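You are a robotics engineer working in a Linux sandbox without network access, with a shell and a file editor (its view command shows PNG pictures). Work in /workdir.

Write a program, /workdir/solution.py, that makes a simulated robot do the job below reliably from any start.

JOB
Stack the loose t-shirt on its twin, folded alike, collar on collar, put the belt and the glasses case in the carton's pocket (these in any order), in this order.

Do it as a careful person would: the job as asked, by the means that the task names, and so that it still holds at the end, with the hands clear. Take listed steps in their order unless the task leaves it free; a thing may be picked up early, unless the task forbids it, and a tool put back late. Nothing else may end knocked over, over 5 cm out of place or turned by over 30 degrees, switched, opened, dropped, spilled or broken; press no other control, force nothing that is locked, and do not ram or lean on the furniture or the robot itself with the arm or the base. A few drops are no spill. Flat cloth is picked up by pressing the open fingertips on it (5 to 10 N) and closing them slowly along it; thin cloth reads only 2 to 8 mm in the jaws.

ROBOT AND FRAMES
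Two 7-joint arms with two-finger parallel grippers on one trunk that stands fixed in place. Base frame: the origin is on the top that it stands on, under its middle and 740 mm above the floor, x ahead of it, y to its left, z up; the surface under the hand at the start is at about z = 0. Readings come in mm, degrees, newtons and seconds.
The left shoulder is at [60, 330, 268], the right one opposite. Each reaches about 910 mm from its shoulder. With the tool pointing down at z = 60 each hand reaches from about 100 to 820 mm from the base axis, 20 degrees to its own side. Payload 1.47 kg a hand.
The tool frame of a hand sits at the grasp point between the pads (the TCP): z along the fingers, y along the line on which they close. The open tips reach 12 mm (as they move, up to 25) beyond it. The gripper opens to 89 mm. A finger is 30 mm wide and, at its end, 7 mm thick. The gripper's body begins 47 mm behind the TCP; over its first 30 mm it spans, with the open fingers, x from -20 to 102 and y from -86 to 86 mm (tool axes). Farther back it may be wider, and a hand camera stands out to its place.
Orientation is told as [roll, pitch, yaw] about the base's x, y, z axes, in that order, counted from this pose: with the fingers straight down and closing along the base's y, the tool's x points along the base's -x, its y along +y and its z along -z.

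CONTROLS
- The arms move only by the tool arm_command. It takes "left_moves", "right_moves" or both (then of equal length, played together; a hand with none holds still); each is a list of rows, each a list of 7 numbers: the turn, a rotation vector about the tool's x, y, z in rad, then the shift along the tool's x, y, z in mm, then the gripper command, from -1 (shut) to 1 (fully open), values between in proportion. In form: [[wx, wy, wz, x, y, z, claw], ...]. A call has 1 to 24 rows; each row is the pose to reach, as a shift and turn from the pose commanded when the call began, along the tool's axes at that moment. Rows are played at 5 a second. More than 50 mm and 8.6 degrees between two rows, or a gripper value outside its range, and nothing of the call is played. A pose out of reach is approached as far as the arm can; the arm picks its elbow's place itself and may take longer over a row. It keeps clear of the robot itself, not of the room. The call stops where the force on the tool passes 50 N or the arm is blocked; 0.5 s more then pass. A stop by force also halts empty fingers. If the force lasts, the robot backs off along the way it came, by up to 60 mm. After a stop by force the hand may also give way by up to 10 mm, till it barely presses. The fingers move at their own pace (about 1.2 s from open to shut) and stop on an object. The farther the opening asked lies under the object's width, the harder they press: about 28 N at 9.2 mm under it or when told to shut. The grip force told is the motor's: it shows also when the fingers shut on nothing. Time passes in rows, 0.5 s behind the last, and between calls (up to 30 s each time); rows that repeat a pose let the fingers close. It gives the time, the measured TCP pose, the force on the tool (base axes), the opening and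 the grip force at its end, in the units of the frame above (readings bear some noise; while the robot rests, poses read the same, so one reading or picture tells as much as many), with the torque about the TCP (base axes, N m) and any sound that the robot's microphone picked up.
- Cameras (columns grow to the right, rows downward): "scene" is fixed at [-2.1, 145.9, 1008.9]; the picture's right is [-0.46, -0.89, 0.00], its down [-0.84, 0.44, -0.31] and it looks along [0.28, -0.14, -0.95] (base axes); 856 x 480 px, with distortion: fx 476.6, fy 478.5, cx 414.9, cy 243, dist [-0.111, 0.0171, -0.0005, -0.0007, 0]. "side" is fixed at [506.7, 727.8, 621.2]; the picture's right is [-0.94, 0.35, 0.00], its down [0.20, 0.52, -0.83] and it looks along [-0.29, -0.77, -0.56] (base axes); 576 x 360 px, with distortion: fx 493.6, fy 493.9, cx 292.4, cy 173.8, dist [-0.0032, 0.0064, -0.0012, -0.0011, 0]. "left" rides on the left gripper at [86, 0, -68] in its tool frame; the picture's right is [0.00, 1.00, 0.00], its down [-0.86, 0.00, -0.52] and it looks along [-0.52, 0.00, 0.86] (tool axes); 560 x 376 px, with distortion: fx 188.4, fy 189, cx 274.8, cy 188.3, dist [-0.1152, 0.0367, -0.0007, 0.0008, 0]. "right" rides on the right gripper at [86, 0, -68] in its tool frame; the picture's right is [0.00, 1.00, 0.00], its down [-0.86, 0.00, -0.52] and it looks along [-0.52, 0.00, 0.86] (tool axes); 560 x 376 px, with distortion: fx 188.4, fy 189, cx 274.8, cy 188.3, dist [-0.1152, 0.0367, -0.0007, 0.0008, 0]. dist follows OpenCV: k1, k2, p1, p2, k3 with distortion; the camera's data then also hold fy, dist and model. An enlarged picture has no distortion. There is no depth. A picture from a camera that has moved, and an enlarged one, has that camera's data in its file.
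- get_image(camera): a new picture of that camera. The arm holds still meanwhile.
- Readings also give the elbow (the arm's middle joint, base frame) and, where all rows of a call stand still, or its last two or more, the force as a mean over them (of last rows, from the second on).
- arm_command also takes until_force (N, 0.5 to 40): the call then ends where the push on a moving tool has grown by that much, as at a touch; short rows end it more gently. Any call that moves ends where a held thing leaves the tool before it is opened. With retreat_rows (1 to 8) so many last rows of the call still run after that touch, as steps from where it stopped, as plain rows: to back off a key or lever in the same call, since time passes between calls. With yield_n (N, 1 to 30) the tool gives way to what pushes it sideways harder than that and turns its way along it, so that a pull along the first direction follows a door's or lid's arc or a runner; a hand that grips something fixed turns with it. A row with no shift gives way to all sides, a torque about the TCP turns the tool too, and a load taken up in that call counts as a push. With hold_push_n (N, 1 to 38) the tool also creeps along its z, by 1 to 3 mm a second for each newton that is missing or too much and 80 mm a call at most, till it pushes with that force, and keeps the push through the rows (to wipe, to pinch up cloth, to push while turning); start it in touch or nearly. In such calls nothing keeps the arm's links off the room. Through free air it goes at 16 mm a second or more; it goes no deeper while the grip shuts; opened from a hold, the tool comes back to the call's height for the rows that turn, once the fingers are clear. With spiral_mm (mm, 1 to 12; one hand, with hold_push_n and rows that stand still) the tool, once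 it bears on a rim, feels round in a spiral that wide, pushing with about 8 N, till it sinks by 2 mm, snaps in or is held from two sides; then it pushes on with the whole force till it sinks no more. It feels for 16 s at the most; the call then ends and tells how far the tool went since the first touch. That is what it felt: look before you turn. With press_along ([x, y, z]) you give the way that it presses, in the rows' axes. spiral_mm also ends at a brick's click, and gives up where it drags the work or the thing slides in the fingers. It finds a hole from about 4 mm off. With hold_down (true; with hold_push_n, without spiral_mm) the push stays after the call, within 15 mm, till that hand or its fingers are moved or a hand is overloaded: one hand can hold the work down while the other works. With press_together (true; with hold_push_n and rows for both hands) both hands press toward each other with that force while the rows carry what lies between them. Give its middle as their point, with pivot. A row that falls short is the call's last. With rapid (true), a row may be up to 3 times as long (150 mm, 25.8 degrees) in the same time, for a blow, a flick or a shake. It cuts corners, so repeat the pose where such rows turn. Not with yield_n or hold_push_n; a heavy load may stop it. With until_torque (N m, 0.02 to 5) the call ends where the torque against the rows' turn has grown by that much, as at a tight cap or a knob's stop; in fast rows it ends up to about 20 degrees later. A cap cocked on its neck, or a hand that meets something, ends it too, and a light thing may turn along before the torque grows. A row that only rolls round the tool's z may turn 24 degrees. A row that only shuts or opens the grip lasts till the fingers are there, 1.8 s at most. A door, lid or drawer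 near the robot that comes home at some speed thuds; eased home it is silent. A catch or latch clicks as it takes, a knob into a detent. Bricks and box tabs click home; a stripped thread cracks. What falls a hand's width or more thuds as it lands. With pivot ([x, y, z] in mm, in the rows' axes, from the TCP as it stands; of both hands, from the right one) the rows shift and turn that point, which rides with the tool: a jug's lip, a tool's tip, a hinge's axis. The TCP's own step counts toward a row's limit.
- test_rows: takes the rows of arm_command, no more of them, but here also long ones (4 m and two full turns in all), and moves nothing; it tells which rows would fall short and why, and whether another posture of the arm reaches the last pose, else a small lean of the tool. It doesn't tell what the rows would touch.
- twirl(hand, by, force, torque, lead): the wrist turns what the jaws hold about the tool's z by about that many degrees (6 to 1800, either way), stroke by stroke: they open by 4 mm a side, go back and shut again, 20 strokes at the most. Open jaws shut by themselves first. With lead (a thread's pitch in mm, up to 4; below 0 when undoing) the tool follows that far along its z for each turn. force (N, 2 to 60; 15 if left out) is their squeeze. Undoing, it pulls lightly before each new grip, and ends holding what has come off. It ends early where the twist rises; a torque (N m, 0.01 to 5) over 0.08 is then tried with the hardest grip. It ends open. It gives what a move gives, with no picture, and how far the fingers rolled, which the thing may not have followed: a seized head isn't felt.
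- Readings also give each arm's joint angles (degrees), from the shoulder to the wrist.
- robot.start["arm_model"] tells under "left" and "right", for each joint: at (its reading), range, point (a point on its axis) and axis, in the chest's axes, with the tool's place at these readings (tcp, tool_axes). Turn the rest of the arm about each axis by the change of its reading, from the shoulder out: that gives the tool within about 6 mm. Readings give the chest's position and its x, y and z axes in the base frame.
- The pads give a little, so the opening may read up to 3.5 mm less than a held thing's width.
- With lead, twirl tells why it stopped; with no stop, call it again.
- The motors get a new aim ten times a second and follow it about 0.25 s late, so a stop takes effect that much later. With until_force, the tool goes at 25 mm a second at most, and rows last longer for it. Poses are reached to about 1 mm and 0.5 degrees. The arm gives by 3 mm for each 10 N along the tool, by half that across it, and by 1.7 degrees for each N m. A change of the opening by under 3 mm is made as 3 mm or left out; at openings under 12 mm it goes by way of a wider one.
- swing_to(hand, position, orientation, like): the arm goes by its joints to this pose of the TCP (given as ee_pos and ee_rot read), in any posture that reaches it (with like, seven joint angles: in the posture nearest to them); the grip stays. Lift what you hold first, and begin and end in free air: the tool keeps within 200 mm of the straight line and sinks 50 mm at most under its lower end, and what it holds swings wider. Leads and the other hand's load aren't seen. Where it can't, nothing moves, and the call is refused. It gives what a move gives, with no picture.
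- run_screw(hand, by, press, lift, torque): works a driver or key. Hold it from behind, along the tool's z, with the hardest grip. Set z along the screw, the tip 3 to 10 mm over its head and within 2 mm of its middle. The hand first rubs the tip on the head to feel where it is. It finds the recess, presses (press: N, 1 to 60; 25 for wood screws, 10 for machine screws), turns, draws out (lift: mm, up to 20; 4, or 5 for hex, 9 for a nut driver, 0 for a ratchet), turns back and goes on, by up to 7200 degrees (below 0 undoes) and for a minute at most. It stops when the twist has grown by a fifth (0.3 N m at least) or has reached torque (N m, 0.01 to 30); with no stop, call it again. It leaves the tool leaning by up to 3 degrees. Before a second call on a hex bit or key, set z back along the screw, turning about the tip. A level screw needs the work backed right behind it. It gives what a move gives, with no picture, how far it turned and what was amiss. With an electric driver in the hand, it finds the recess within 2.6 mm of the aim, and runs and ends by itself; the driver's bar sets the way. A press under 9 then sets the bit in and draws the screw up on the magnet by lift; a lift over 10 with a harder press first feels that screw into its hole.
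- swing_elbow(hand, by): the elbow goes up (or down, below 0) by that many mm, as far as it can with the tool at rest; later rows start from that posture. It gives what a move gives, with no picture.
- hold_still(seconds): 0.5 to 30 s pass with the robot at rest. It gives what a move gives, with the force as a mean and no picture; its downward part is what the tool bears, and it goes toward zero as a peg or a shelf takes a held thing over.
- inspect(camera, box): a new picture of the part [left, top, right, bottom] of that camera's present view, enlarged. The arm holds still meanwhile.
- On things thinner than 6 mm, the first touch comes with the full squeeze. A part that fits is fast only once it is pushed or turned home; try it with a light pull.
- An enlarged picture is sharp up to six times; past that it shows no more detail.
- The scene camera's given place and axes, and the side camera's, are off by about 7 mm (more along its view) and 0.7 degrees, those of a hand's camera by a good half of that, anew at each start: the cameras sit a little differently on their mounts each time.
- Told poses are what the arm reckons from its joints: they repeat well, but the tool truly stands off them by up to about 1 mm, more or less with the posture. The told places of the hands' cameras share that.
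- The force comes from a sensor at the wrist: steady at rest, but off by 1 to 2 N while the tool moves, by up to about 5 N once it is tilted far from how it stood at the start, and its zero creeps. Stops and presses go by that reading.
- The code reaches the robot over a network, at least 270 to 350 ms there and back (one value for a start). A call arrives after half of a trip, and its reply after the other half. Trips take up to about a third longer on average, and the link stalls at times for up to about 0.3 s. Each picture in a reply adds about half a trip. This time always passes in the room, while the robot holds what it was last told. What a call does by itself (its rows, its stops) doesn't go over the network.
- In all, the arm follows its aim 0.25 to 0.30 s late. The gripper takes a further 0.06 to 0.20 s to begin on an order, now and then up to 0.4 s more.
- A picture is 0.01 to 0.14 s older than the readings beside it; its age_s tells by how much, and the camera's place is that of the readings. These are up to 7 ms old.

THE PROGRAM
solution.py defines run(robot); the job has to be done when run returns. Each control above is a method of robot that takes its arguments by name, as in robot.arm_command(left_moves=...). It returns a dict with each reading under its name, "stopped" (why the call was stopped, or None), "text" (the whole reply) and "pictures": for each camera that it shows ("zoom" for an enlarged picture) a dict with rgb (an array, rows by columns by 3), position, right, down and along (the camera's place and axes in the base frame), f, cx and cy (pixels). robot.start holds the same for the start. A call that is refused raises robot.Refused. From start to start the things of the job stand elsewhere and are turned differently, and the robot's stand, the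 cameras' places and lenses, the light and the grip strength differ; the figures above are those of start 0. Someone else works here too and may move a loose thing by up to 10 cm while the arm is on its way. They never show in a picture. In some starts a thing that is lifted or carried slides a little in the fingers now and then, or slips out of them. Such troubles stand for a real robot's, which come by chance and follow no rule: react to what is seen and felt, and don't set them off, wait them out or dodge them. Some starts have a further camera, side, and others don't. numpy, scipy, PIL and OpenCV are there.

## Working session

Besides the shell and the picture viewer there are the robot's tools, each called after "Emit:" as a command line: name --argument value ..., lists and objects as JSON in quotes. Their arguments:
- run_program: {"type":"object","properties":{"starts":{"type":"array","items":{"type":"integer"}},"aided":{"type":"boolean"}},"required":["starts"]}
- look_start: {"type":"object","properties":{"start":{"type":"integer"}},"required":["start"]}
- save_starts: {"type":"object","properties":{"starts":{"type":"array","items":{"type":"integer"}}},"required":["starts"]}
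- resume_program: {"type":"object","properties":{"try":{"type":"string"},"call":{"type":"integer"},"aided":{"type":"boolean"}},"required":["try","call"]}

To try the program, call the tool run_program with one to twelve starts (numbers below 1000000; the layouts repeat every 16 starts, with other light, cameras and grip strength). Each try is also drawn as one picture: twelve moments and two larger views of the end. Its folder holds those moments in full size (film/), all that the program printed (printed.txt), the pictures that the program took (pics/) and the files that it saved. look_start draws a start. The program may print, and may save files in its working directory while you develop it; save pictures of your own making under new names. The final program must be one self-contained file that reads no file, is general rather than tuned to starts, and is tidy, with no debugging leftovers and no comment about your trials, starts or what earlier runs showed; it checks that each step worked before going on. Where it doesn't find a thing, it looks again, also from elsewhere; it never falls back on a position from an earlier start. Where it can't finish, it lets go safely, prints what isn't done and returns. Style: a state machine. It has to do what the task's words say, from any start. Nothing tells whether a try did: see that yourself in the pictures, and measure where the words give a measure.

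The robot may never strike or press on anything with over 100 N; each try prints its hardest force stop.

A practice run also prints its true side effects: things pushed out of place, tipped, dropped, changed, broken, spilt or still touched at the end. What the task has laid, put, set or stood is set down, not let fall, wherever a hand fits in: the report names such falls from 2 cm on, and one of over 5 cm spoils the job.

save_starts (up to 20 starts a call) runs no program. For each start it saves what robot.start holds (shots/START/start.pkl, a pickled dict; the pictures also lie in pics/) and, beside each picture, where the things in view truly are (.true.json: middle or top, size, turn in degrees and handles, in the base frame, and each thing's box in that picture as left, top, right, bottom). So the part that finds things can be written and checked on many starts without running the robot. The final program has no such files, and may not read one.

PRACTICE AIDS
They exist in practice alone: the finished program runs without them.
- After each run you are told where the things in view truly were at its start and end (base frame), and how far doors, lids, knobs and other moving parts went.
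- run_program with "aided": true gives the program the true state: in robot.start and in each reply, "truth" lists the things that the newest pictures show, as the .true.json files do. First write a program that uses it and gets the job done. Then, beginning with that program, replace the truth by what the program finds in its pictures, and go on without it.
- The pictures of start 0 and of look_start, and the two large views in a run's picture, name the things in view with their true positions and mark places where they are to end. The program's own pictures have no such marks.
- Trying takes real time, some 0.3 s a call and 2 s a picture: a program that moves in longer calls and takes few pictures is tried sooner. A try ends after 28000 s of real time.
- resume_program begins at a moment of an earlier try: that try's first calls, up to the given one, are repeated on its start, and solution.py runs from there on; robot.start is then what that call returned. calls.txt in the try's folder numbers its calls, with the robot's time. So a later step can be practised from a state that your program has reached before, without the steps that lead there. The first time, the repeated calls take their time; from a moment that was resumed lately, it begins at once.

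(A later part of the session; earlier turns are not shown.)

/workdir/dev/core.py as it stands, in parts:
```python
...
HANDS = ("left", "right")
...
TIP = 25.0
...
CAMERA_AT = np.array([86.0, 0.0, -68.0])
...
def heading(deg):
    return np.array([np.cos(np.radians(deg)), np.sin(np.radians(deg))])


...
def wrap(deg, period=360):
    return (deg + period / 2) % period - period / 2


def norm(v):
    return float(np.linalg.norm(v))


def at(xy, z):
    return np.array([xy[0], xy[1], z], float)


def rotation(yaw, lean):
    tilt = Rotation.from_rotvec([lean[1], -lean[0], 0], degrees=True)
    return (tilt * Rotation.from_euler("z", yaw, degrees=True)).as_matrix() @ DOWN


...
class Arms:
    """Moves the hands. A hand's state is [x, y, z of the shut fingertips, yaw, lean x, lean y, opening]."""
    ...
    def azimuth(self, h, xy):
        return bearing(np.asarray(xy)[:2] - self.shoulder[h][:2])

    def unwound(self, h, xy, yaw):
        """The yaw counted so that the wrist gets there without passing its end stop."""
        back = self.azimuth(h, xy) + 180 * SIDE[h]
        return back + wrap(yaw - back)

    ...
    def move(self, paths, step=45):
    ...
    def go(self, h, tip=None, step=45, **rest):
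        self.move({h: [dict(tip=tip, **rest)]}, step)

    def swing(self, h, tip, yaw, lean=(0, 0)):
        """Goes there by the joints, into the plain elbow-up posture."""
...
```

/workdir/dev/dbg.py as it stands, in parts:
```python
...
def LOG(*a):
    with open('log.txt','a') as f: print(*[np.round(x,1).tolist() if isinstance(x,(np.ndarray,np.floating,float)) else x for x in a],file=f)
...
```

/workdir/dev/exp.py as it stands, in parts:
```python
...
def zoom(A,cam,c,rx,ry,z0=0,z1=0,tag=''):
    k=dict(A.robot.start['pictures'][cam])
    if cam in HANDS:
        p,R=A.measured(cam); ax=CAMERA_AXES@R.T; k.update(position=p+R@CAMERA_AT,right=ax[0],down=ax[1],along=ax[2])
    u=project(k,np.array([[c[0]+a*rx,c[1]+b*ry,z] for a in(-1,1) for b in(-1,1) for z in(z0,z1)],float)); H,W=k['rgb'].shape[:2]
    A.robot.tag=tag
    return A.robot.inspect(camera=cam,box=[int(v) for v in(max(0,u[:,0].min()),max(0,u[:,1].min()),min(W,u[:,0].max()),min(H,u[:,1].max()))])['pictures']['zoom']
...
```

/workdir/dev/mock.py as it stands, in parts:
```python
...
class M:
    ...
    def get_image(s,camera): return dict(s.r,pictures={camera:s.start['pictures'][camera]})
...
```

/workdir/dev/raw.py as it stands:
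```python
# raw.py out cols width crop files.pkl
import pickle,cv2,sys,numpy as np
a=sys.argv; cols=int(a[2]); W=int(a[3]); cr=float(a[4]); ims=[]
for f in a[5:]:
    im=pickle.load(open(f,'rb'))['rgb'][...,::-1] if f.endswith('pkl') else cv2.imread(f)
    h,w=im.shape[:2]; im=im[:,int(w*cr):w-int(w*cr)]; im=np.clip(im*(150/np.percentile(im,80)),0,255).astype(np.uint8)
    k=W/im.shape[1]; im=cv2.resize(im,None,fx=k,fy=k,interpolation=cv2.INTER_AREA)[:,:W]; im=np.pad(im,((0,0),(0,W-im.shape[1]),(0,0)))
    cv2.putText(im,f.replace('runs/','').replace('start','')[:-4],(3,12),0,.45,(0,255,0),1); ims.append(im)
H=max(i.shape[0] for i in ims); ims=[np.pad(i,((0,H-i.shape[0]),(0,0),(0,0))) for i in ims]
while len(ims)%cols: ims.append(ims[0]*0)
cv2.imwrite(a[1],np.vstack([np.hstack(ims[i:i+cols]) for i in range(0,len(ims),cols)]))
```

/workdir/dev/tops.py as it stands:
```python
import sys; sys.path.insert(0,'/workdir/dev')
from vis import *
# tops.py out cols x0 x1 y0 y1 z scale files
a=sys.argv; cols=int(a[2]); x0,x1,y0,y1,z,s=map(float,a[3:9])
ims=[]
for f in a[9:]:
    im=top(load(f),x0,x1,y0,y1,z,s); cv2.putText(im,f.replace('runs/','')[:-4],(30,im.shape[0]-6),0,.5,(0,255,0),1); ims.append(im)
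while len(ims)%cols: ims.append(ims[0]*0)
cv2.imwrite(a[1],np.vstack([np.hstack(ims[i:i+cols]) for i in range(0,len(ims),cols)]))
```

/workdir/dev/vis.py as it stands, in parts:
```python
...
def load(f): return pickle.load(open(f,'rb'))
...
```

View /workdir/v/a.png

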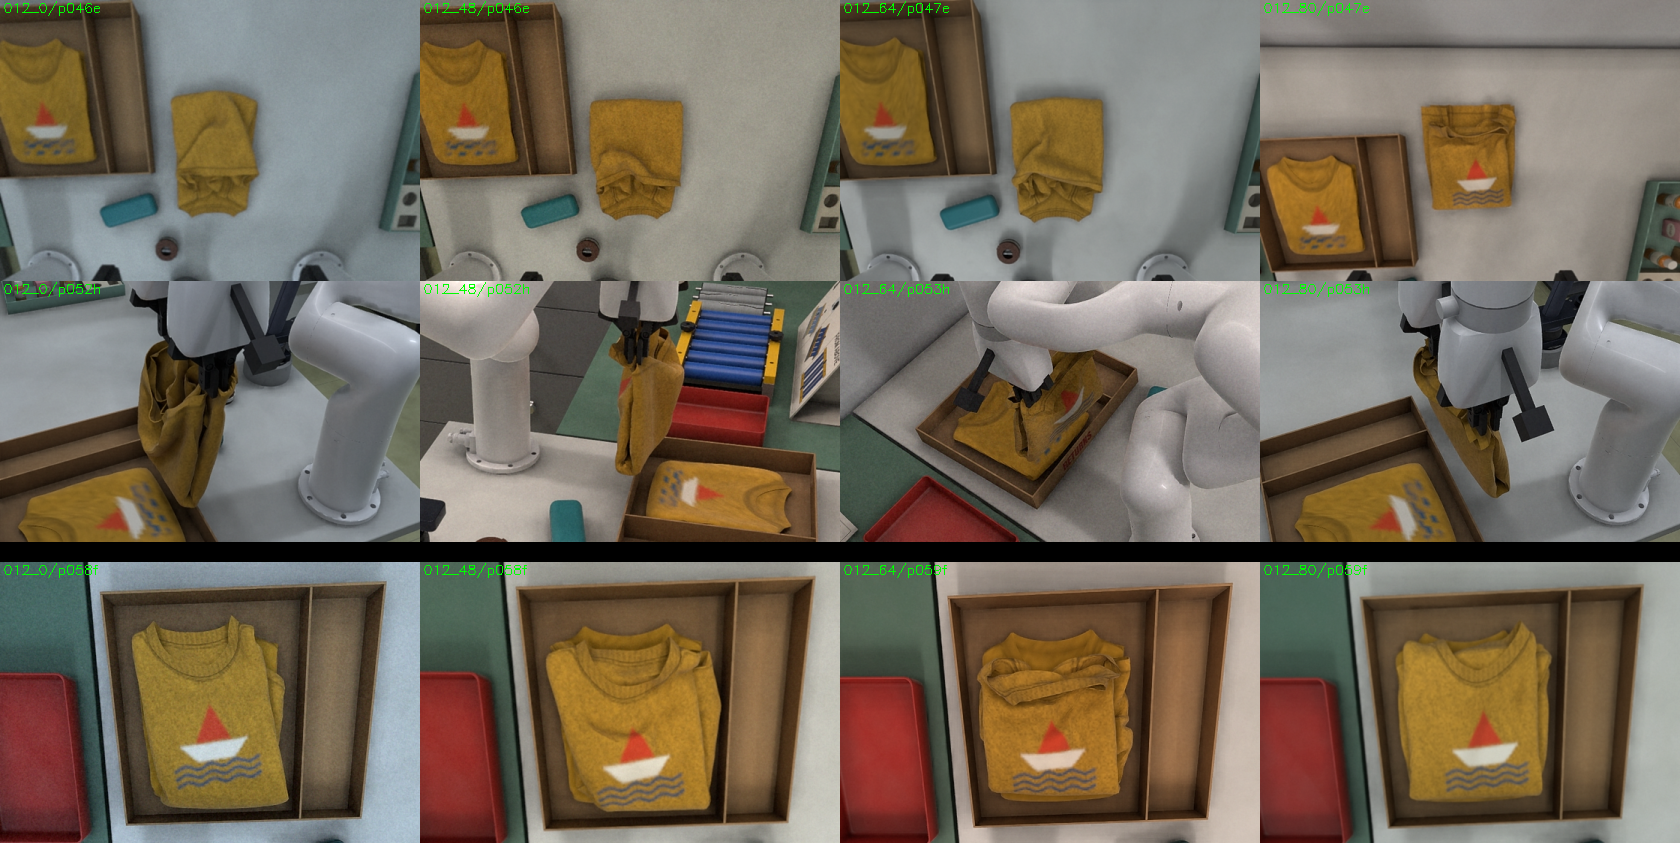

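```bash
cd /workdir && python3 dev/raw.py v/a.png 2 800 0.15 runs/012_start{0,80}/p*f.pkl runs/012_start80/p*[de].pkl; cut -c1-330 runs/012_start80/log.txt | sed -n '24,80p'
```

```text
24 inspect right p024b [[[544, 30, 5], [645, -254, 12], [370, -372, 1], [266, -89, 1]], [203, -262, 2], [[305, -405, 9], [647, -255, 2], [544, 30, 5], [196, -89, 5]], 33, 0.91]
frame 19.9 524.9 -311.9 [-188.7, -3.0] [196.2, 434.3] 318.8
flap [160.1, 342.3] {'left': (199.85992240905762, array([-0., -0.])), 'right': (199.85992240905762, array([-0., -0.]))}
25 arm_c t=85.8 w=3 l[534,7,192] F[0.2,0.1,0.1] o26.5 j[37,22,-3,95,1,64,53] r[222,-81,194] F[-0.4,0.1,0.0] o88.8 j[1,-51,48,150,37,73,4]
26 arm_c t=87.8 w=3 l[535,7,32] F[0.2,0.1,0.4] o30.5 j[36,35,-2,103,2,42,53] r[223,-81,34] F[-0.4,-0.5,0.4] o30.5 j[-15,-28,82,160,52,36,0]
27 push t=91.3 w=22 l[540,-7,28] F[-0.1,0.8,5.5] o3.2 j[37,37,-2,100,2,43,54] r[229,-93,28] F[-0.8,1.6,6.2] o5.1 j[-16,-26,82,162,52,33,-2]
28 arm_c t=94.7 w=22 l[605,40,83] F[-0.3,0.3,0.0] o3.2 j[40,29,-11,112,-17,22,46] r[292,62,86] F[0.0,-0.2,0.2] o4.9 j[-49,-36,104,127,46,53,27]
29 arm_c t=96.9 w=14 l[605,-9,34] F[-0.3,0.4,1.8] o3.2 j[58,51,-20,83,-27,53,61] r[292,-50,37] F[-0.4,0.4,0.4] o4.9 j[-23,4,72,156,90,16,-39]
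30 arm_c t=99.2 w=12 l[604,-37,113] F[-0.2,0.3,-0.2] o25.9 j[58,45,-19,78,-25,60,57] r[292,-81,116] F[0.0,0.0,0.2] o25.9 j[-14,-36,53,162,77,53,-20]
31 arm_c t=104.8 w=5 l[379,300,274] F[0.0,0.4,0.0] o25.9 j[35,-34,-24,138,-14,75,19] r[364,-100,412] F[-0.2,0.5,0.2] o86.4 j[-29,-46,43,114,27,86,10]
32 inspect right p032c [[[637, -13, 22], [633, -225, 11], [309, -319, 8], [320, -9, 24]], [215, -80, 2], [[318, -327, 7], [635, -229, 2], [641, 27, 11], [224, 5, 2]], 30, 0.77]
frame 0.0 637.0 -74.0 [-243.0, -3.0] [107.0, 435.0] 268.0
flap [-199.0, 343.0] {'left': (174.0, array([27.84661307, -2.92679697])), 'right': (180.0, array([-4.0000000e+00,  4.8985872e-16]))}
33 arm_c t=110.6 w=5 l[606,-205,191] F[-0.3,0.0,-0.3] o25.9 j[56,44,-15,71,3,38,40] r[294,-273,196] F[-0.2,0.5,0.1] o86.4 j[-23,-55,31,159,26,74,-12]
34 arm_c t=113.4 w=7 l[609,-210,36] F[-0.3,-0.1,-0.2] o30.0 j[60,64,-21,61,-3,37,50] r[294,-273,36] F[-0.1,0.3,0.2] o30.5 j[-30,-24,52,170,36,35,-12]
35 push t=117.4 w=25 l[618,-200,32] F[-0.5,-1.5,7.2] o2.7 j[59,64,-20,64,-3,34,49] r[295,-259,28] F[0.0,-1.5,6.4] o2.4 j[-30,-20,56,169,36,32,-9]
36 arm_c t=122.5 w=34 l[617,-124,32] F[-0.9,-0.8,2.6] o2.7 j[34,50,2,100,-22,-14,52] r[293,-46,36] F[0.3,0.2,0.3] o1.9 j[-55,-48,112,126,29,66,34]
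37 arm_c t=125.6 w=14 l[616,-93,108] F[-0.4,-0.2,-0.1] o25.7 j[24,38,10,108,-25,-8,50] r[292,-16,117] F[0.2,0.2,0.0] o25.9 j[-51,-43,103,118,22,78,37]
38 arm_c t=130.9 w=5 l[381,340,270] F[-0.1,0.0,-0.2] o25.7 j[-49,-40,36,137,23,78,-31] r[364,-60,414] F[-0.3,0.2,-0.1] o88.8 j[-21,-37,46,110,20,83,22]
39 inspect right p039d [[[640, -10, 21], [632, -151, 14], [299, -92, 23], [324, 5, 22]], [219, -75, 2], [[221, -143, 9], [648, -151, 4], [643, 31, 10], [235, 16, 9]], 32, 0.52]
strip 1.1 427.7 184.2 184.2
40 arm_c t=135.6 w=4 l[246,60,171] F[0.2,0.2,0.1] o39.7 j[-29,-78,64,144,62,95,94] r[249,-189,176] F[0.0,0.2,0.1] o39.7 j[-23,-72,49,159,45,87,82]
41 arm_c t=138.4 w=4 l[246,0,32] F[0.1,0.6,-0.1] o39.7 j[-34,-51,98,142,68,56,104] r[248,-129,38] F[-0.3,0.2,0.3] o39.7 j[-10,-24,67,165,44,33,105]
42 push t=141.9 w=25 l[268,-1,29] F[-2.6,0.3,10.0] o4.3 j[-40,-51,100,140,69,56,102] r[268,-127,29] F[-2.5,0.2,8.2] o4.9 j[-19,-18,73,163,39,27,106]
43 arm_c t=146.9 w=35 l[592,7,48] F[0.5,-0.1,0.6] o4.1 j[-133,-73,125,47,58,100,100] r[594,-122,49] F[-0.5,0.8,0.7] o4.3 j[-5,60,40,66,-24,88,121]
44 arm_c t=150.6 w=22 l[626,10,129] F[0.0,-0.5,-0.1] o32.1 j[-101,-56,110,93,64,59,86] r[625,-122,130] F[-0.5,0.0,0.0] o32.4 j[-19,30,44,107,-38,41,135]
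45 arm_c t=154.1 w=6 l[550,66,230] F[0.0,0.2,0.1] o32.1 j[-94,-45,99,93,45,82,91] r[553,-183,231] F[-0.2,0.1,-0.2] o32.4 j[-34,14,56,106,-13,67,114]
46 arm_c t=157.5 w=3 l[381,340,276] F[-0.2,0.1,0.0] o32.1 j[-61,-46,43,136,30,83,59] r[465,-61,414] F[0.2,0.0,0.2] o88.3 j[-28,-15,56,98,5,77,28]
47 inspect right p047e [[[638, -7, 20], [627, -153, 15], [504, -94, 21], [553, -20, 8]], [582, -72, 46], [[442, -156, 17], [646, -155, 5], [643, 32, 8], [439, 17, 23]], 62, 0.27]
packet 1.7 203.5 186.2
48 arm_c t=162.2 w=5 l[602,67,175] F[-0.1,0.2,0.1] o54.0 j[-108,-49,111,85,46,78,92] r[607,-179,179] F[-0.3,0.1,0.3] o54.3 j[-23,28,46,97,-22,65,118]
49 arm_c t=164.7 w=8 l[606,8,43] F[0.1,0.2,0.1] o54.0 j[-118,-65,122,71,55,78,96] r[606,-119,45] F[-0.1,-0.1,0.1] o54.3 j[-10,46,39,92,-30,58,127]
50 push t=168.7 w=36 l[580,5,31] F[3.4,-1.3,11.2] o9.2 j[-112,-63,122,80,57,74,94] r[583,-118,34] F[2.2,0.5,12.3] o7.6 j[-11,44,39,97,-29,56,127]
51 arm_c t=172.4 w=34 l[473,4,290] F[0.0,-0.1,-0.1] o8.4 j[-78,-38,92,93,38,87,104] r[476,-123,292] F[-0.3,0.6,-0.4] o6.8 j[-28,-5,53,110,4,73,112]
52 arm_c t=176.7 w=28 l[296,328,291] F[0.0,0.1,-0.3] o8.4 j[-40,-56,26,144,20,90,67] r[299,200,291] F[-0.3,0.7,-0.5] o6.8 j[25,32,59,78,-27,85,170]
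53 inspect side p053h [[[307, 308, 259], [306, 170, 272], [290, 226, 179], [294, 305, 227]], [293, 246, 309], [[261, 173, 132], [331, 183, 263], [310, 351, 253], [258, 344, 128]], 321, 0.1]
54 arm_c t=180.7 w=30 l[497,334,64] F[-0.1,0.3,0.7] o8.4 j[-43,37,49,108,-24,75,110] r[495,204,68] F[-1.1,0.3,1.2] o6.8 j[22,70,52,53,-30,74,145]
55 arm_c t=183.5 w=25 l[550,336,144] F[0.3,0.4,0.1] o40.5 j[-37,38,48,89,-22,90,107] r[547,201,146] F[-0.4,0.1,-0.4] o39.7 j[19,63,52,53,-29,70,142]
56 arm_c t=185.4 w=3 l[477,394,247] F[0.0,0.1,-0.1] o40.5 j[-67,-17,53,124,15,67,71] r[486,147,248] F[-0.2,0.7,0.8] o39.7 j[20,45,52,63,-33,86,152]
57 arm_c t=188.5 w=2 r[350,-301,271] F[0.1,0.1,0.2] o39.7 j[-27,-42,25,142,17,78,76]
58 arm_c t=192.0 w=3 l[372,269,358] F[-0.1,0.1,0.3] o88.8 j[-26,-50,24,136,21,77,-10] r[380,-400,271] F[-0.3,0.6,0.1] o39.7 j[-33,-31,17,137,9,73,67]
59 inspect left p059f [[[498, 315, 32], [516, 177, 33], [405, 233, 45], [446, 306, 32]], [527, 256, 34], [[342, 174, 35], [526, 179, 34], [525, 344, 50], [343, 351, 34]], 64, 0.25]
```

View /workdir/v/a.png

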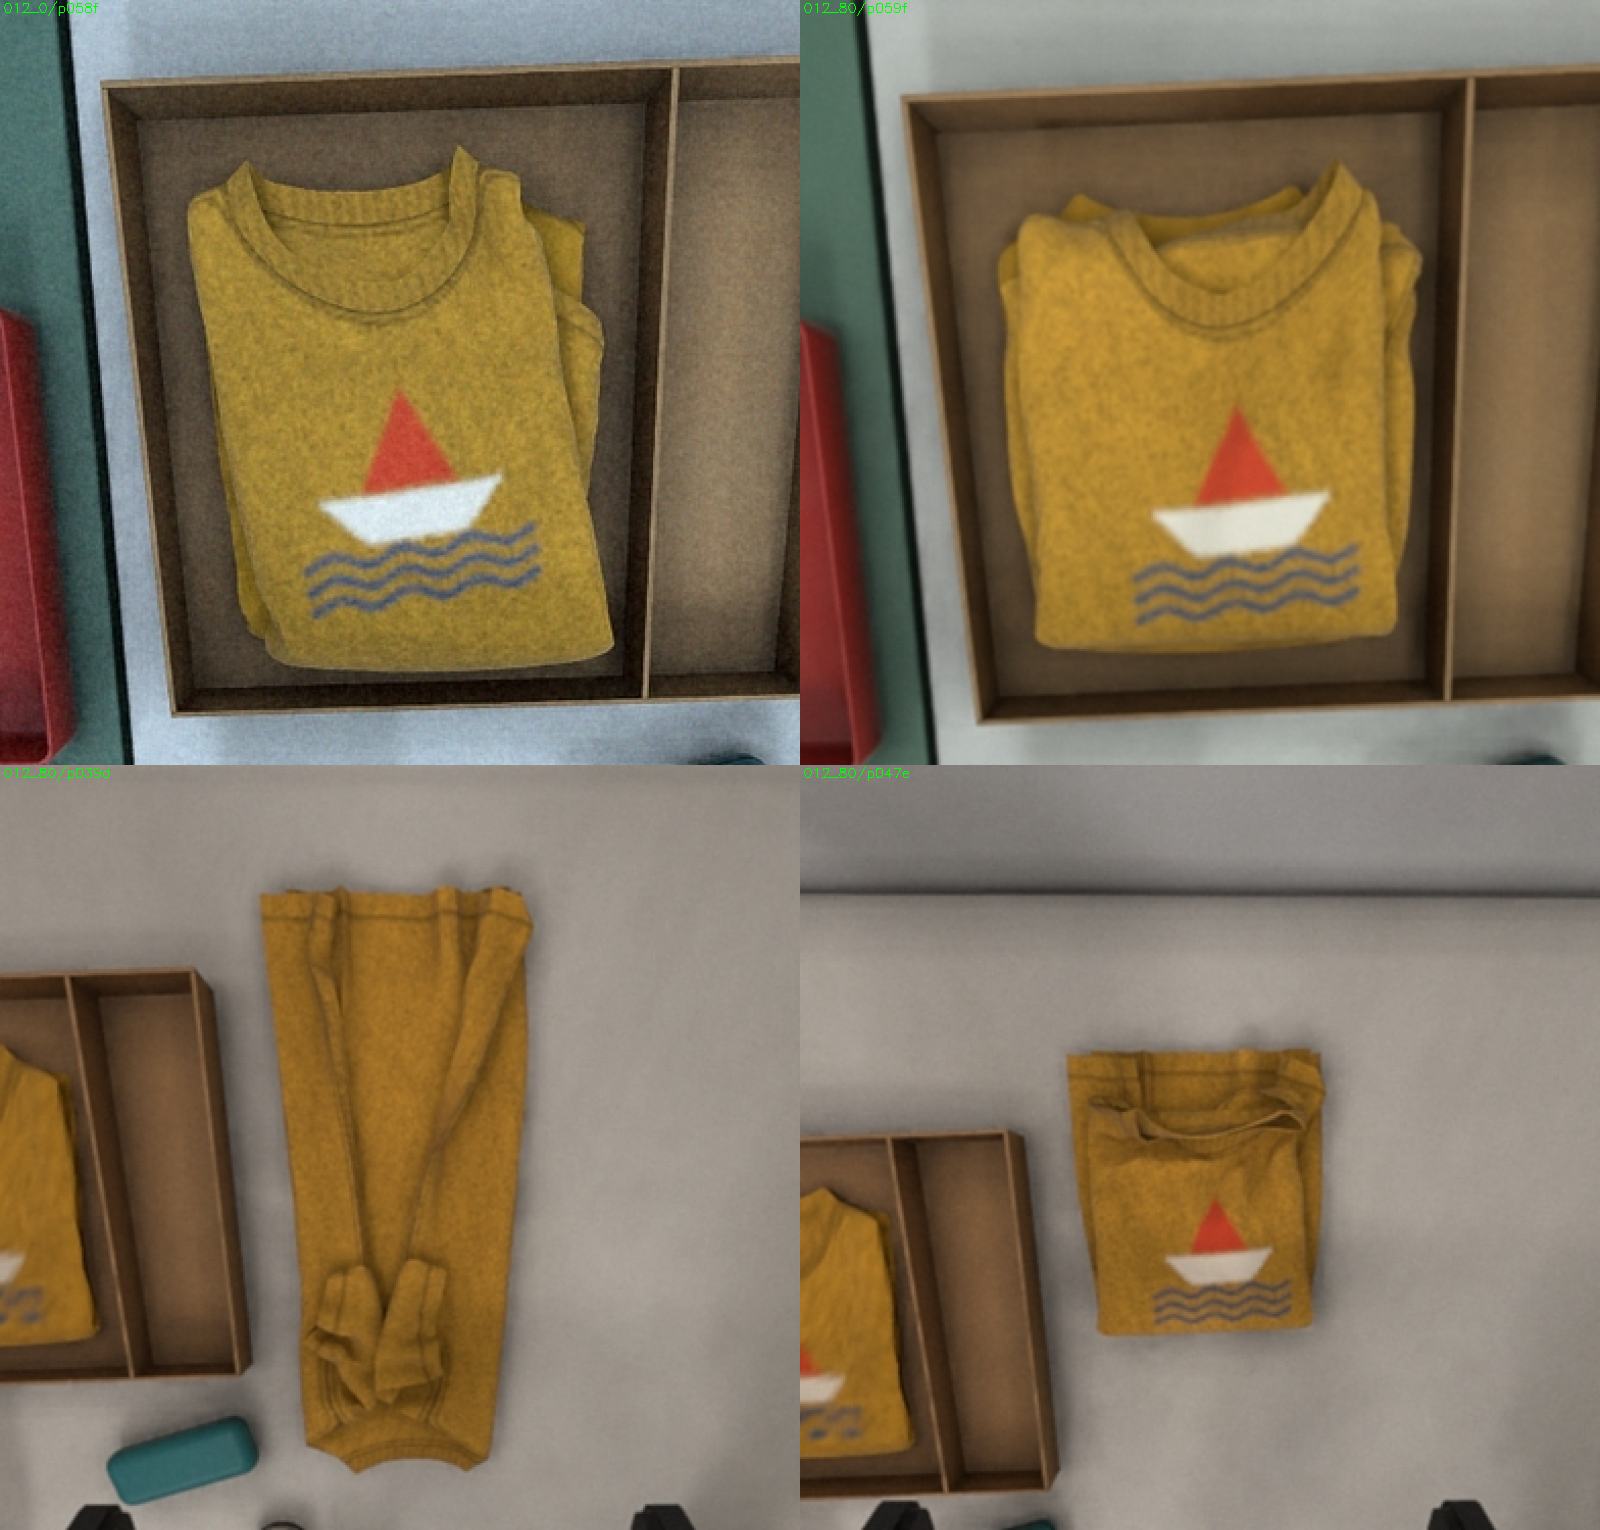

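```bash
cd /workdir
cat dev/vis.py; ls runs/*/p*a.pkl | wc -l; ls runs/*/p*b.pkl | wc -l; python3 dev/tops.py v/a.png 6 100 720 -520 100 3 0.45 $(ls runs/01[12]_start{0,16,32,48}/p*a.pkl | head -6) $(ls runs/01[12]_start{0,16,32,48}/p*b.pkl | head -6)  runs/012_start{0,16,32,48,64,80}/p*c.pkl
```

```text
import sys,pickle,cv2,numpy as np
sys.path.insert(0,'/workdir/dev')
from lib import project
def load(f): return pickle.load(open(f,'rb'))
def top(c,x0,x1,y0,y1,z=0,s=2,grid=50,truth=True,g=1.3):
    # picture: up = +x, left = +y
    xs=x1-np.arange(int((x1-x0)*s))/s; ys=y1-np.arange(int((y1-y0)*s))/s
    X,Y=np.meshgrid(xs,ys,indexing='ij')
    u=project(c,np.stack([X.ravel(),Y.ravel(),np.full(X.size,z)],-1)).astype(np.float32).reshape(*X.shape,2)
    im=cv2.remap(np.ascontiguousarray(c['rgb'][:,:,::-1]),u[...,0],u[...,1],cv2.INTER_CUBIC)
    im=np.clip(im*g,0,255).astype(np.uint8)
    P=lambda p:(int((y1-p[1])*s),int((x1-p[0])*s))
    if grid:
        for x in range(int(np.ceil(x0/grid))*grid,int(x1),grid):
            cv2.putText(im,str(x),(0,P((x,0))[1]+4),0,.4,(0,0,255),1)
            for y in range(int(np.ceil(y0/grid))*grid,int(y1),grid): cv2.drawMarker(im,P((x,y)),(255,0,0),0,6)
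        for y in range(int(np.ceil(y0/grid))*grid,int(y1),grid): cv2.putText(im,str(y),(P((0,y))[0]-12,12),0,.4,(0,0,255),1)
    if truth:
        for t in c.get('truth') or []:
            if 'own_corners' in t:
                for n,p in zip(['h0','h1','s0','s1','n'],t['own_corners']+[t['neck']]):
                    cv2.circle(im,P(p),3,(255,0,255),-1); cv2.putText(im,f'{n}:{p[2]:.0f}',P(p),0,.45,(255,0,255),1)
    return im
27
27
```

View /workdir/v/a.png

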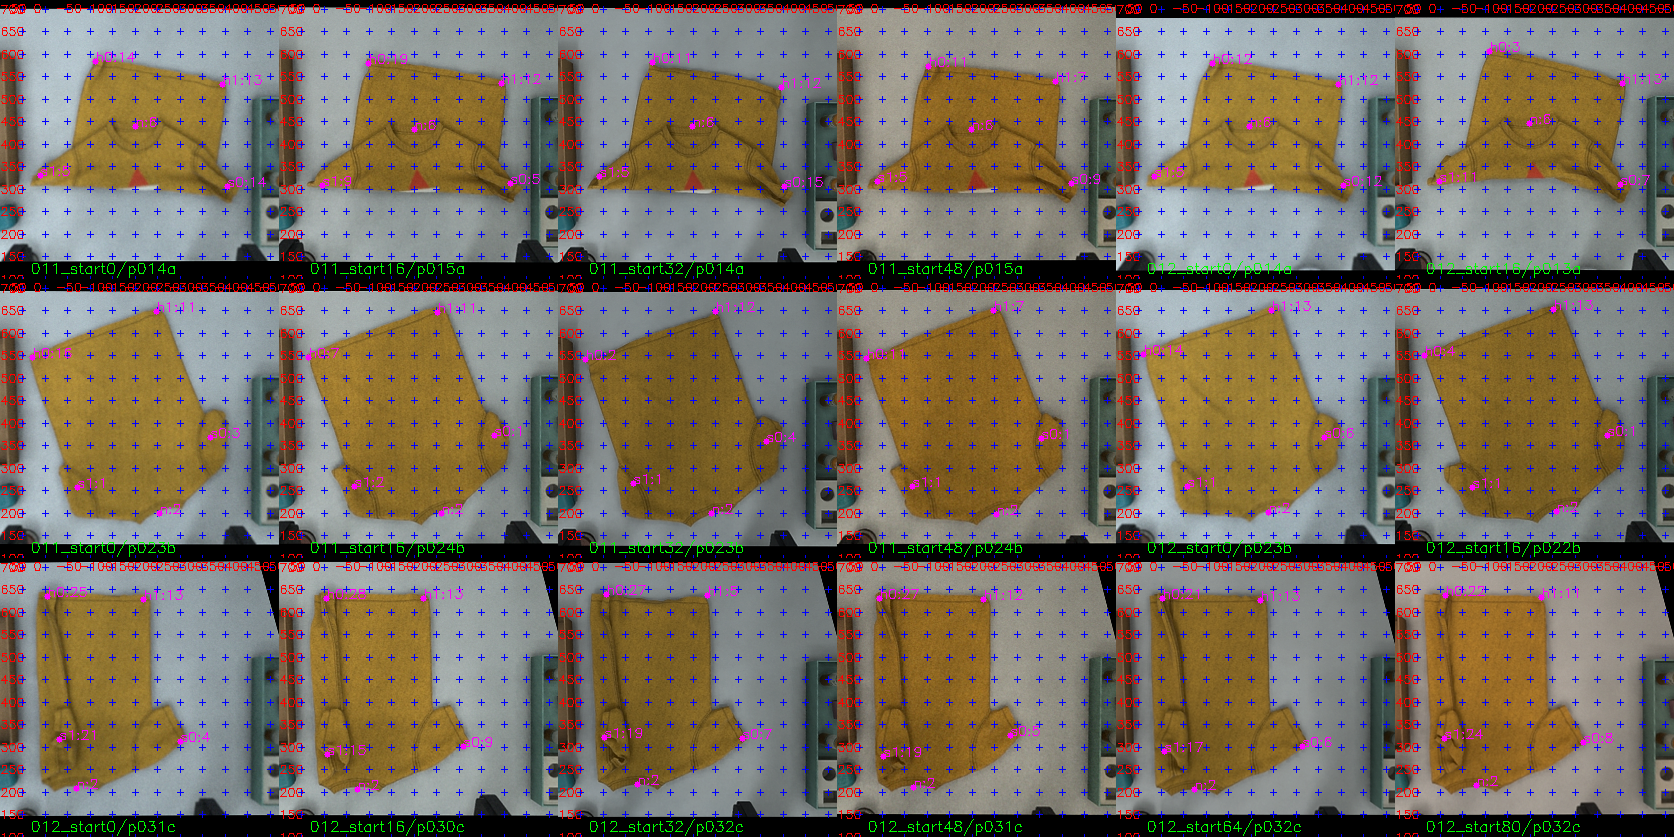

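```bash
cd /workdir && grep -h "^packet" runs/012_*/log.txt; grep -h "f \[\[" runs/012_*/log.txt | cut -c1-250; ls shots/0 shots/0/pics; python3 - <<'E'
import json,glob,numpy as np
for s in range(16):
    T={}
    for f in glob.glob(f'shots/{s}/pics/*.true.json'):
        d=json.load(open(f)); d=d if isinstance(d,list) else d.get('things',d)
        for t in d: T[t['name']]=t
    if s==0:
        for t in T.values(): print({k:v for k,v in t.items() if k!='box'})
    o=f'{s:2d}'
    for n,t in sorted(T.items()):
        c=t.get('centre',t.get('top'))
        if n in('belt','glasses case') or 'belt' in n or 'glasses' in n: o+=f" | {n[:5]} {c[0]:.0f},{c[1]:.0f} y{t.get('yaw',0):.0f} rL={np.hypot(c[0]-60,c[1]-330):.0f}"
        elif 'shirt' in n or 'carton' in n or 'gift' in n: o+=f" | {n[:4]}{n[-3:]} {c[0]:.0f},{c[1]:.0f} y{t.get('yaw',0):.0f}"
    print(o)
E
```

```text
packet 1.7 243.3 172.1
packet 1.4 237.2 188.5
packet 0.6 242.6 191.0
packet 1.7 203.5 186.2
58 inspect left p058f [[[502, 323, 35], [502, 219, 35], [460, 255, 33], [451, 322, 37]], [539, 286, 26], [[339, 167, 64], [539, 219, 53], [531, 361, 40], [326, 336, 30]], 74, 0.25]
58 inspect left p058f [[[520, 358, 38], [502, 227, 43], [446, 236, 31], [435, 346, 36]], [513, 270, 45], [[325, 167, 36], [513, 178, 39], [519, 364, 28], [351, 338, 39]], 84, 0.25]
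59 inspect left p059f [[[506, 333, 48], [513, 217, 46], [453, 260, 30], [458, 348, 48]], [467, 270, 75], [[349, 185, 35], [512, 185, 43], [497, 363, 35], [349, 352, 44]], 93, 0.21]
59 inspect left p059f [[[498, 315, 32], [516, 177, 33], [405, 233, 45], [446, 306, 32]], [527, 256, 34], [[342, 174, 35], [526, 179, 34], [525, 344, 50], [343, 351, 34]], 64, 0.25]
shots/0:
pics
start.pkl

shots/0/pics:
000_left.json
000_left.png
000_left.true.json
000_right.json
000_right.png
000_right.true.json
000_scene.json
000_scene.png
000_scene.true.json
000_side.json
000_side.png
000_side.true.json
{'name': 'yellow t-shirt', 'centre': [536.0, -81.0, 30.0], 'corners': [[626.0, -169.0, 2.0], [616.0, -15.0, 1.0], [441.0, -12.0, 5.0], [451.0, -116.0, 33.0]], 'top_z': 101.0, 'own_corners': [[505.0, -103.0, 7.0], [533.0, -100.0, 1.0], [609.0, -153.0, 1.0], [488.0, 11.0, 1.0]], 'lies_open': 0.21, 'neck': [573.0, -47.0, 1.0]}
{'name': 'belt', 'centre': [129.0, 42.0, 13.0], 'size': [55.0, 55.0, 25.0], 'yaw': -114.0, 'tilt': 0, 'foot_top_z': [0.0, 25.0]}
{'name': "carton's pocket", 'top': [446.0, 108.0, 4.0], 'size': [78.0, 272.0], 'yaw': -88.0}
{'name': 'glasses case', 'centre': [225.0, 121.0, 18.0], 'size': [50.0, 125.0, 36.0], 'yaw': 17.0, 'tilt': 0, 'foot_top_z': [0.0, 36.0]}
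{'name': 'returns carton', 'centre': [441.0, 227.0, 23.0], 'size': [324.0, 281.0, 45.0], 'yaw': -88.0, 'tilt': 0, 'foot_top_z': [0.0, 45.0]}
{'name': 'folded yellow t-shirt', 'centre': [437.0, 269.0, 14.0], 'size': [189.0, 229.0, 21.0], 'yaw': -88.0, 'tilt': 0, 'foot_top_z': [4.0, 25.0]}
{'name': 'scrap tray', 'centre': [378.0, 517.0, 20.0], 'size': [140.0, 225.0, 40.0], 'yaw': -90.0, 'tilt': 0, 'foot_top_z': [0.0, 40.0]}
 0 | belt 129,42 y-114 rL=296 | cartket 446,108 y-88 | foldirt 437,269 y-88 | glass 225,121 y17 rL=266 | retuton 441,227 y-88 | yellirt 536,-81 y0
 1 | belt 192,356 y-164 rL=135 | cartket 463,307 y-92 | glass 210,522 y22 rL=244 | yellirt 431,84 y0
 2 | belt 243,125 y-174 rL=275 | cartket 433,116 y-90 | foldirt 431,277 y-91 | glass 176,239 y157 rL=147 | retuton 433,235 y-90 | yellirt 463,-113 y0
 3 | belt 217,68 y11 rL=305 | cartket 457,115 y-91 | foldirt 458,277 y-92 | glass 80,150 y-31 rL=181 | retuton 460,234 y-91 | yellirt 456,-105 y0
 4 | belt 139,177 y-34 rL=172 | cartket 453,116 y-92 | foldirt 456,278 y-92 | glass 231,173 y179 rL=232 | retuton 457,235 y-92 | yellirt 518,-102 y0
 5 | belt 227,73 y-96 rL=306 | cartket 431,110 y-92 | foldirt 435,272 y-93 | glass 173,235 y42 rL=148 | retuton 436,229 y-92 | yellirt 488,-113 y0
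 6 | belt 187,109 y-90 rL=255 | cartket 436,104 y-89 | foldirt 431,266 y-90 | glass 186,244 y-31 rL=153 | retuton 434,223 y-89 | yellirt 490,-109 y0
 7 | belt 176,89 y110 rL=267 | cartket 507,114 y-86 | foldirt 494,275 y-87 | glass 225,294 y164 rL=169 | retuton 500,233 y-86 | yellirt 506,-123 y0
 8 | belt 141,600 y0 rL=282 | cartket 424,409 y-91 | giftbox 338,-265 y0 | glass 180,440 y-99 rL=163 | yellirt 521,205 y0
 9 | belt 193,66 y-146 rL=296 | cartket 433,116 y-90 | foldirt 431,277 y-91 | glass 60,162 y-151 rL=168 | retuton 433,235 y-90 | yellirt 456,-116 y0
10 | belt 158,17 y46 rL=328 | cartket 412,118 y-89 | foldirt 407,280 y-90 | glass 89,174 y16 rL=159 | retuton 410,237 y-89 | yellirt 489,-102 y0
11 | belt 178,378 y-170 rL=127 | cartket 421,417 y-89 | glass 78,536 y-162 rL=207 | yellirt 429,187 y0
12 | belt 89,180 y-5 rL=153 | cartket 514,114 y-90 | foldirt 511,276 y-90 | glass 231,212 y170 rL=208 | retuton 514,233 y-90 | yellirt 532,-78 y0
13 | belt 101,72 y-163 rL=261 | cartket 421,106 y-92 | foldirt 424,268 y-93 | glass 88,187 y-106 rL=146 | retuton 425,225 y-92 | yellirt 459,-116 y0
14 | belt 172,134 y-139 rL=226 | cartket 503,161 y-86 | foldirt 489,322 y-86 | glass 257,268 y-42 rL=207 | retuton 495,279 y-86 | yellirt 467,-47 y0
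15 | belt 221,90 y105 rL=289 | cartket 431,114 y-93 | foldirt 437,276 y-94 | glass 89,192 y180 rL=141 | retuton 437,233 y-93 | yellirt 487,-119 y0
```

```bash
cd /workdir && grep -h "e \[\[" runs/012_*/log.txt | cut -c1-250; ls runs/012_start0/film; python3 - <<'E'
import cv2,numpy as np
o=[]
for s in (0,48,80):
    im=cv2.imread(f'runs/012_start{s}/film.png'); print(im.shape); o.append(im[int(im.shape[0]*.58):])
cv2.imwrite('v/a.png',np.vstack(o))
E
```

```text
46 inspect right p046e [[[271, -21, 15], [284, -133, 20], [308, -88, 19], [312, -14, 13]], [216, -68, 2], [[225, -144, 6], [443, -153, 15], [448, 18, 9], [225, 9, 6]], 53, 0.27]
46 inspect right p046e [[[263, 6, 14], [277, -129, 23], [312, -116, 9], [287, 7, 10]], [214, -74, 2], [[223, -149, 5], [445, -156, 23], [446, 20, 5], [219, 3, 5]], 52, 0.29]
47 inspect right p047e [[[257, -10, 18], [270, -132, 21], [298, -82, 22], [296, 1, 11]], [211, -70, 2], [[219, -145, 11], [445, -154, 8], [434, 20, 23], [216, 10, 2]], 56, 0.29]
47 inspect right p047e [[[638, -7, 20], [627, -153, 15], [504, -94, 21], [553, -20, 8]], [582, -72, 46], [[442, -156, 17], [646, -155, 5], [643, 32, 8], [439, 17, 23]], 62, 0.27]
00_0s.png
01_17s.png
02_39s.png
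03_62s.png
04_76s.png
05_89s.png
06_101s.png
07_113s.png
08_128s.png
09_160s.png
10_183s.png
11_197s.png
(1000, 1280, 3)
(1000, 1280, 3)
(1000, 1280, 3)
```

View /workdir/v/a.png

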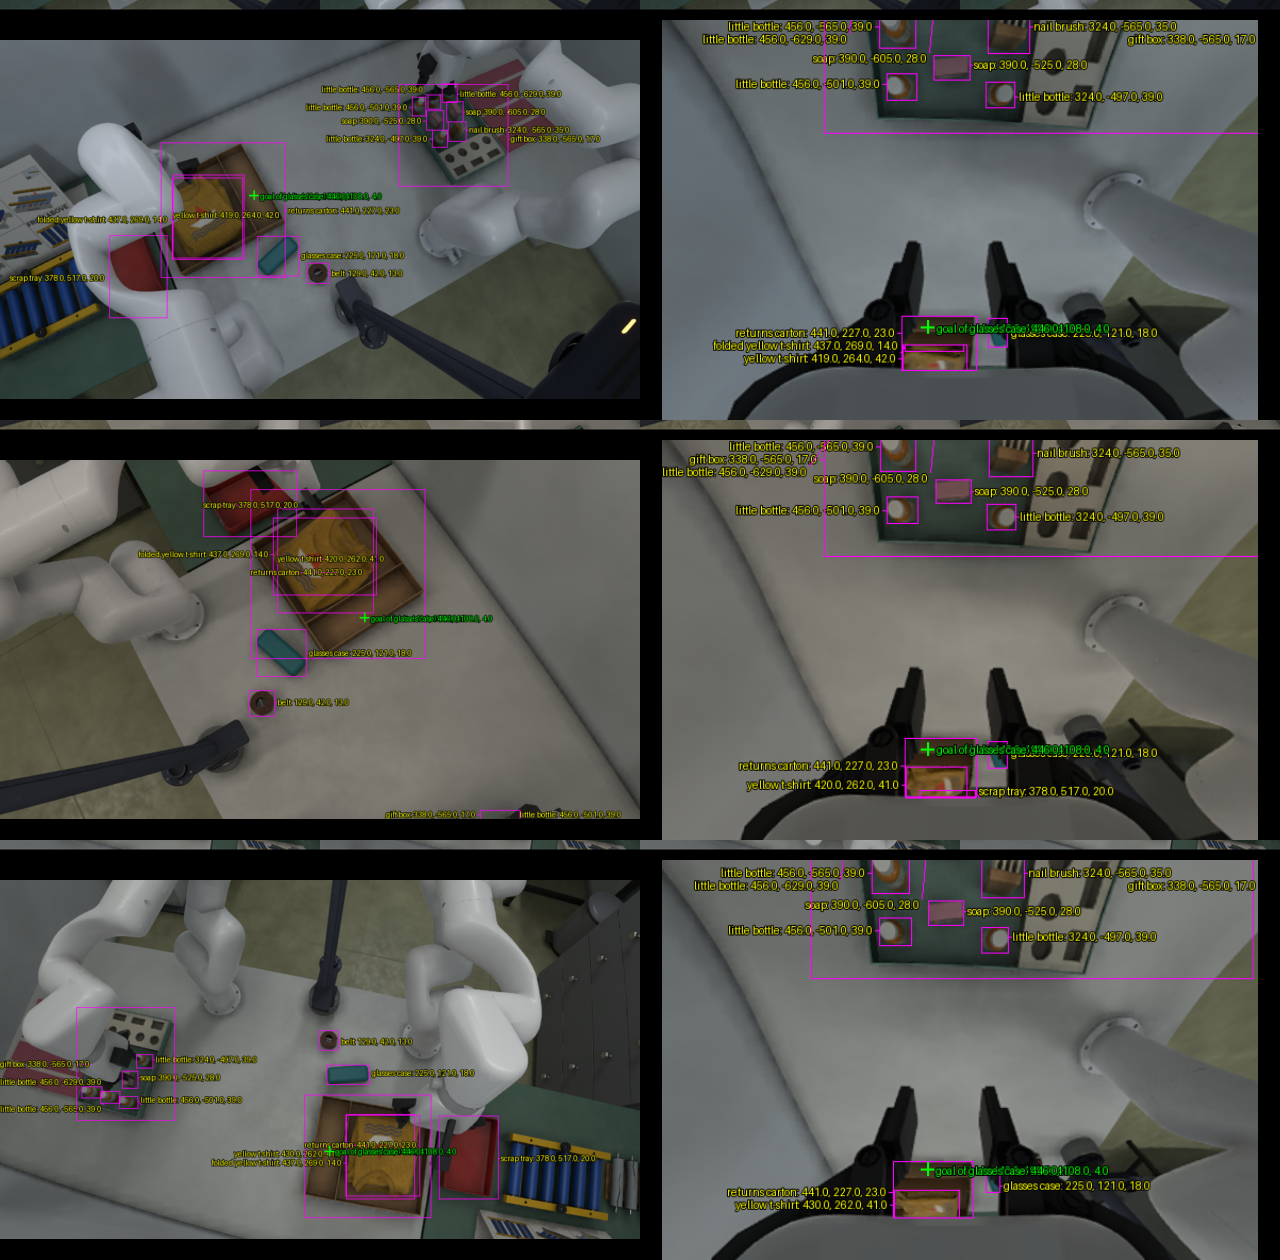

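```bash
cd /workdir && grep -h test_rows runs/*/log.txt runs/*/printed.txt 2>/dev/null | cut -c1-400 | awk 'NR%7==1' | head -8; grep -l "test_rows" dev/*.py; cat dev/mock.py; python3 - <<'E'
import pickle,numpy as np
d=pickle.load(open('shots/0/start.pkl','rb'))
m=d['arm_model']['left']; print(m if not isinstance(m,dict) else {k:v for k,v in m.items()})
E
```

```text
dev/dbg.py
# offline smoke test: mock.py startno rundir
import sys,os,pickle,glob,json,numpy as np
from scipy.spatial.transform import Rotation as R
n=int(sys.argv[1]); rd=os.path.abspath(sys.argv[2])
os.makedirs('/tmp/m/x_start%d'%n,exist_ok=True); os.chdir('/tmp/m/x_start%d'%n); open('log.txt','w')
D=np.diag([-1.,1,-1])
class M:
    class Refused(Exception): pass
    def __init__(s):
        s.start=pickle.load(open('/workdir/shots/%d/start.pkl'%(n%16),'rb'))
        tr={}
        for f in glob.glob('/workdir/shots/%d/pics/*.true.json'%(n%16)):
            d=json.load(open(f))
            for t in (d if isinstance(d,list) else d['things']): tr[t['name']]=t
        s.start['truth']=list(tr.values())
        s.r={k:v for k,v in s.start.items() if k not in('pictures','truth','arm_model')}; s.r['text']=''; s.r['stopped']=None
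        s.pics=sorted(glob.glob(rd+'/p*.pkl')); s.k=0
    def arm_command(s,**kw):
        for h in('left','right'):
            m=kw.get(h+'_moves')
            if not m: continue
            m=np.array(m); assert len(m)<=24
            z=np.vstack([np.zeros(7),m]); assert np.linalg.norm(np.diff(z[:,3:6],axis=0),axis=1).max()<50
            A=R.from_euler('xyz',s.r[h+'_ee_rot'],degrees=True).as_matrix()@D
            s.r[h+'_ee_pos']=(np.array(s.r[h+'_ee_pos'])+A@m[-1,3:6]).tolist()
            if 'hold_push_n' in kw: s.r[h+'_ee_pos']=(np.array(s.r[h+'_ee_pos'])-A[:,2]*kw['hold_push_n']*0).tolist()
            s.r[h+'_ee_rot']=R.from_matrix(A@R.from_rotvec(m[-1,:3]).as_matrix()@D).as_euler('xyz',degrees=True).tolist()
            s.r[h+'_opening']=round(max(3,(m[-1,6]+1)*44.4),1); s.r[h+'_contact_force']=[0,-1 if h=='left' else 1,0]
        s.r['time_s']+=len(kw.get('right_moves') or kw.get('left_moves'))*.2+.9
        return dict(s.r)
    def swing_to(s,hand,position,orientation,like=None):
        s.r[hand+'_ee_pos']=position; s.r[hand+'_ee_rot']=orientation; return dict(s.r)
    def hold_still(s,**k): return dict(s.r)
    def inspect(s,camera,box):
        p=pickle.load(open(s.pics[min(s.k,len(s.pics)-1)],'rb')); s.k+=1
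        return dict(s.r,pictures={'zoom':p},truth=p['truth'])
    def get_image(s,camera): return dict(s.r,pictures={camera:s.start['pictures'][camera]})
sys.path.insert(0,'/workdir'); import solution
solution.Arms.arrived=lambda s,h:True
solution.run(M()); print(''.join(open('log.txt').readlines()[-int(os.environ.get('N',3)):])[:3000])
{'at': [65.54, -21.17, -36.92, 121.68, -13.01, 75.85, -146.37], 'range': [[-175.0, 175.0], [-116.0, 118.0], [-175.0, 175.0], [-3.0, 181.0], [-175.0, 175.0], [-95.0, 178.0], [-175.0, 175.0]], 'point': [[60.0, 330.0, 0.0], [60.0, 330.0, 0.0], [16.2, 426.3, 273.3], [61.1, 403.8, 288.4], [362.3, 223.5, 278.1], [362.3, 223.5, 278.1], [425.6, 181.4, 181.1]], 'axis': [[0.0, 0.0, -1.0], [0.9102, 0.4141, 0.0], [0.1496, -0.3287, -0.9325], [0.4957, 0.841, -0.2169], [-0.8066, 0.5384, 0.2441], [0.5555, 0.8315, 0.0014], [-0.001, -0.001, 1.0]], 'slides': [False, False, False, False, False, False, False], 'tcp': [425.7, 181.5, 31.3], 'tool_axes': [[-1.0, 0.002, -0.001], [0.002, 1.0, 0.001], [0.001, 0.001, -1.0]]}
```

```bash
cd /workdir && cat > dev/e11.py <<'E'

def cam_pose(h,c,height,lean,yaw=180):
    l=lean*heading(yaw+180); R=rotation(yaw,l)
    return dict(tip=at(c,height)-R@CAMERA_AT+TIP*R[:,2],yaw=yaw,lean=l)
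def probe(A,h,tips,yaw,lean):
    o,ax=A.aim[h]; rows=[]
    R=rotation(yaw,lean)
    for t in tips: rows.append([*map(float,Rotation.from_matrix(ax.T@R).as_rotvec()),*map(float,ax.T@(t-TIP*R[:,2]-o)),0.6])
    try: r=A.robot.test_rows(**{h+'_moves':rows}); LOG('   ',h,np.array(tips[-1]),yaw,lean,[k for k in r if not k.startswith(('left_','right_'))],r['text'][300:700])
    except A.robot.Refused as e: LOG('refused',e)
def main(robot):
    A=Arms(robot)
    A.swing('left',**cam_pose('left',[520,330],520,10)); A.swing('right',**cam_pose('right',[520,-170],520,10))
    A.move({h:[dict(opening=89)] for h in HANDS})
    for h in HANDS: robot.tag='s'+h[0]; robot.get_image(camera=h)
    T=robot.truth; c=np.array(T['returns carton']['centre'][:2]); p=np.array(T['yellow t-shirt']['centre'][:2])
    A.go('left',**cam_pose('left',c+[50,0],480,15)); zoom(A,'left',c,220,230,0,45,'k')
    A.move({'left':[cam_pose('left',[350,c[1]-60],480,0)],'right':[dict(tip=[420,-400,400])]}); robot.tag='t'; robot.get_image(camera='left')
    A.move({'left':[dict(tip=[350,450,400])],'right':[cam_pose('right',p+[0,0],480,15)]}); zoom(A,'right',p,200,200,0,0,'h')
    A.go('right',[330,-330,300],lean=(0,0))
    for n in('belt','glasses case'):
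        q=np.array(T[n]['centre'][:2]); az=A.azimuth('left',q)
        LOG(n,q,T[n]['yaw'],norm(q-[60,330]))
        yaws=[az+180] if n=='belt' else [A.unwound('left',q,T[n]['yaw']+k) for k in(90,-90)]
        for yaw in yaws:
            A.go('left',at(np.array([60,330])+330*heading(az),200),yaw=az+180+np.clip(wrap(yaw-az-180),-150,150),lean=(0,0))
            probe(A,'left',[at(q,140),at(q,10)],yaw,np.zeros(2))
    A.go('left',[350,450,300],yaw=180)
    A.go('right',[330,0,250],yaw=180)
    for n in('belt','glasses case'):
        q=np.array(T[n]['centre'][:2]); az=A.azimuth('right',q)
        yaw=180 if n=='belt' else 190+wrap(T[n]['yaw']+90-190,180)
        probe(A,'right',[at(q,140),at(q,10)],yaw,np.zeros(2))
E
cat dev/core.py dev/dbg.py dev/exp.py dev/e11.py > solution.py
```

```text
(no output)
```

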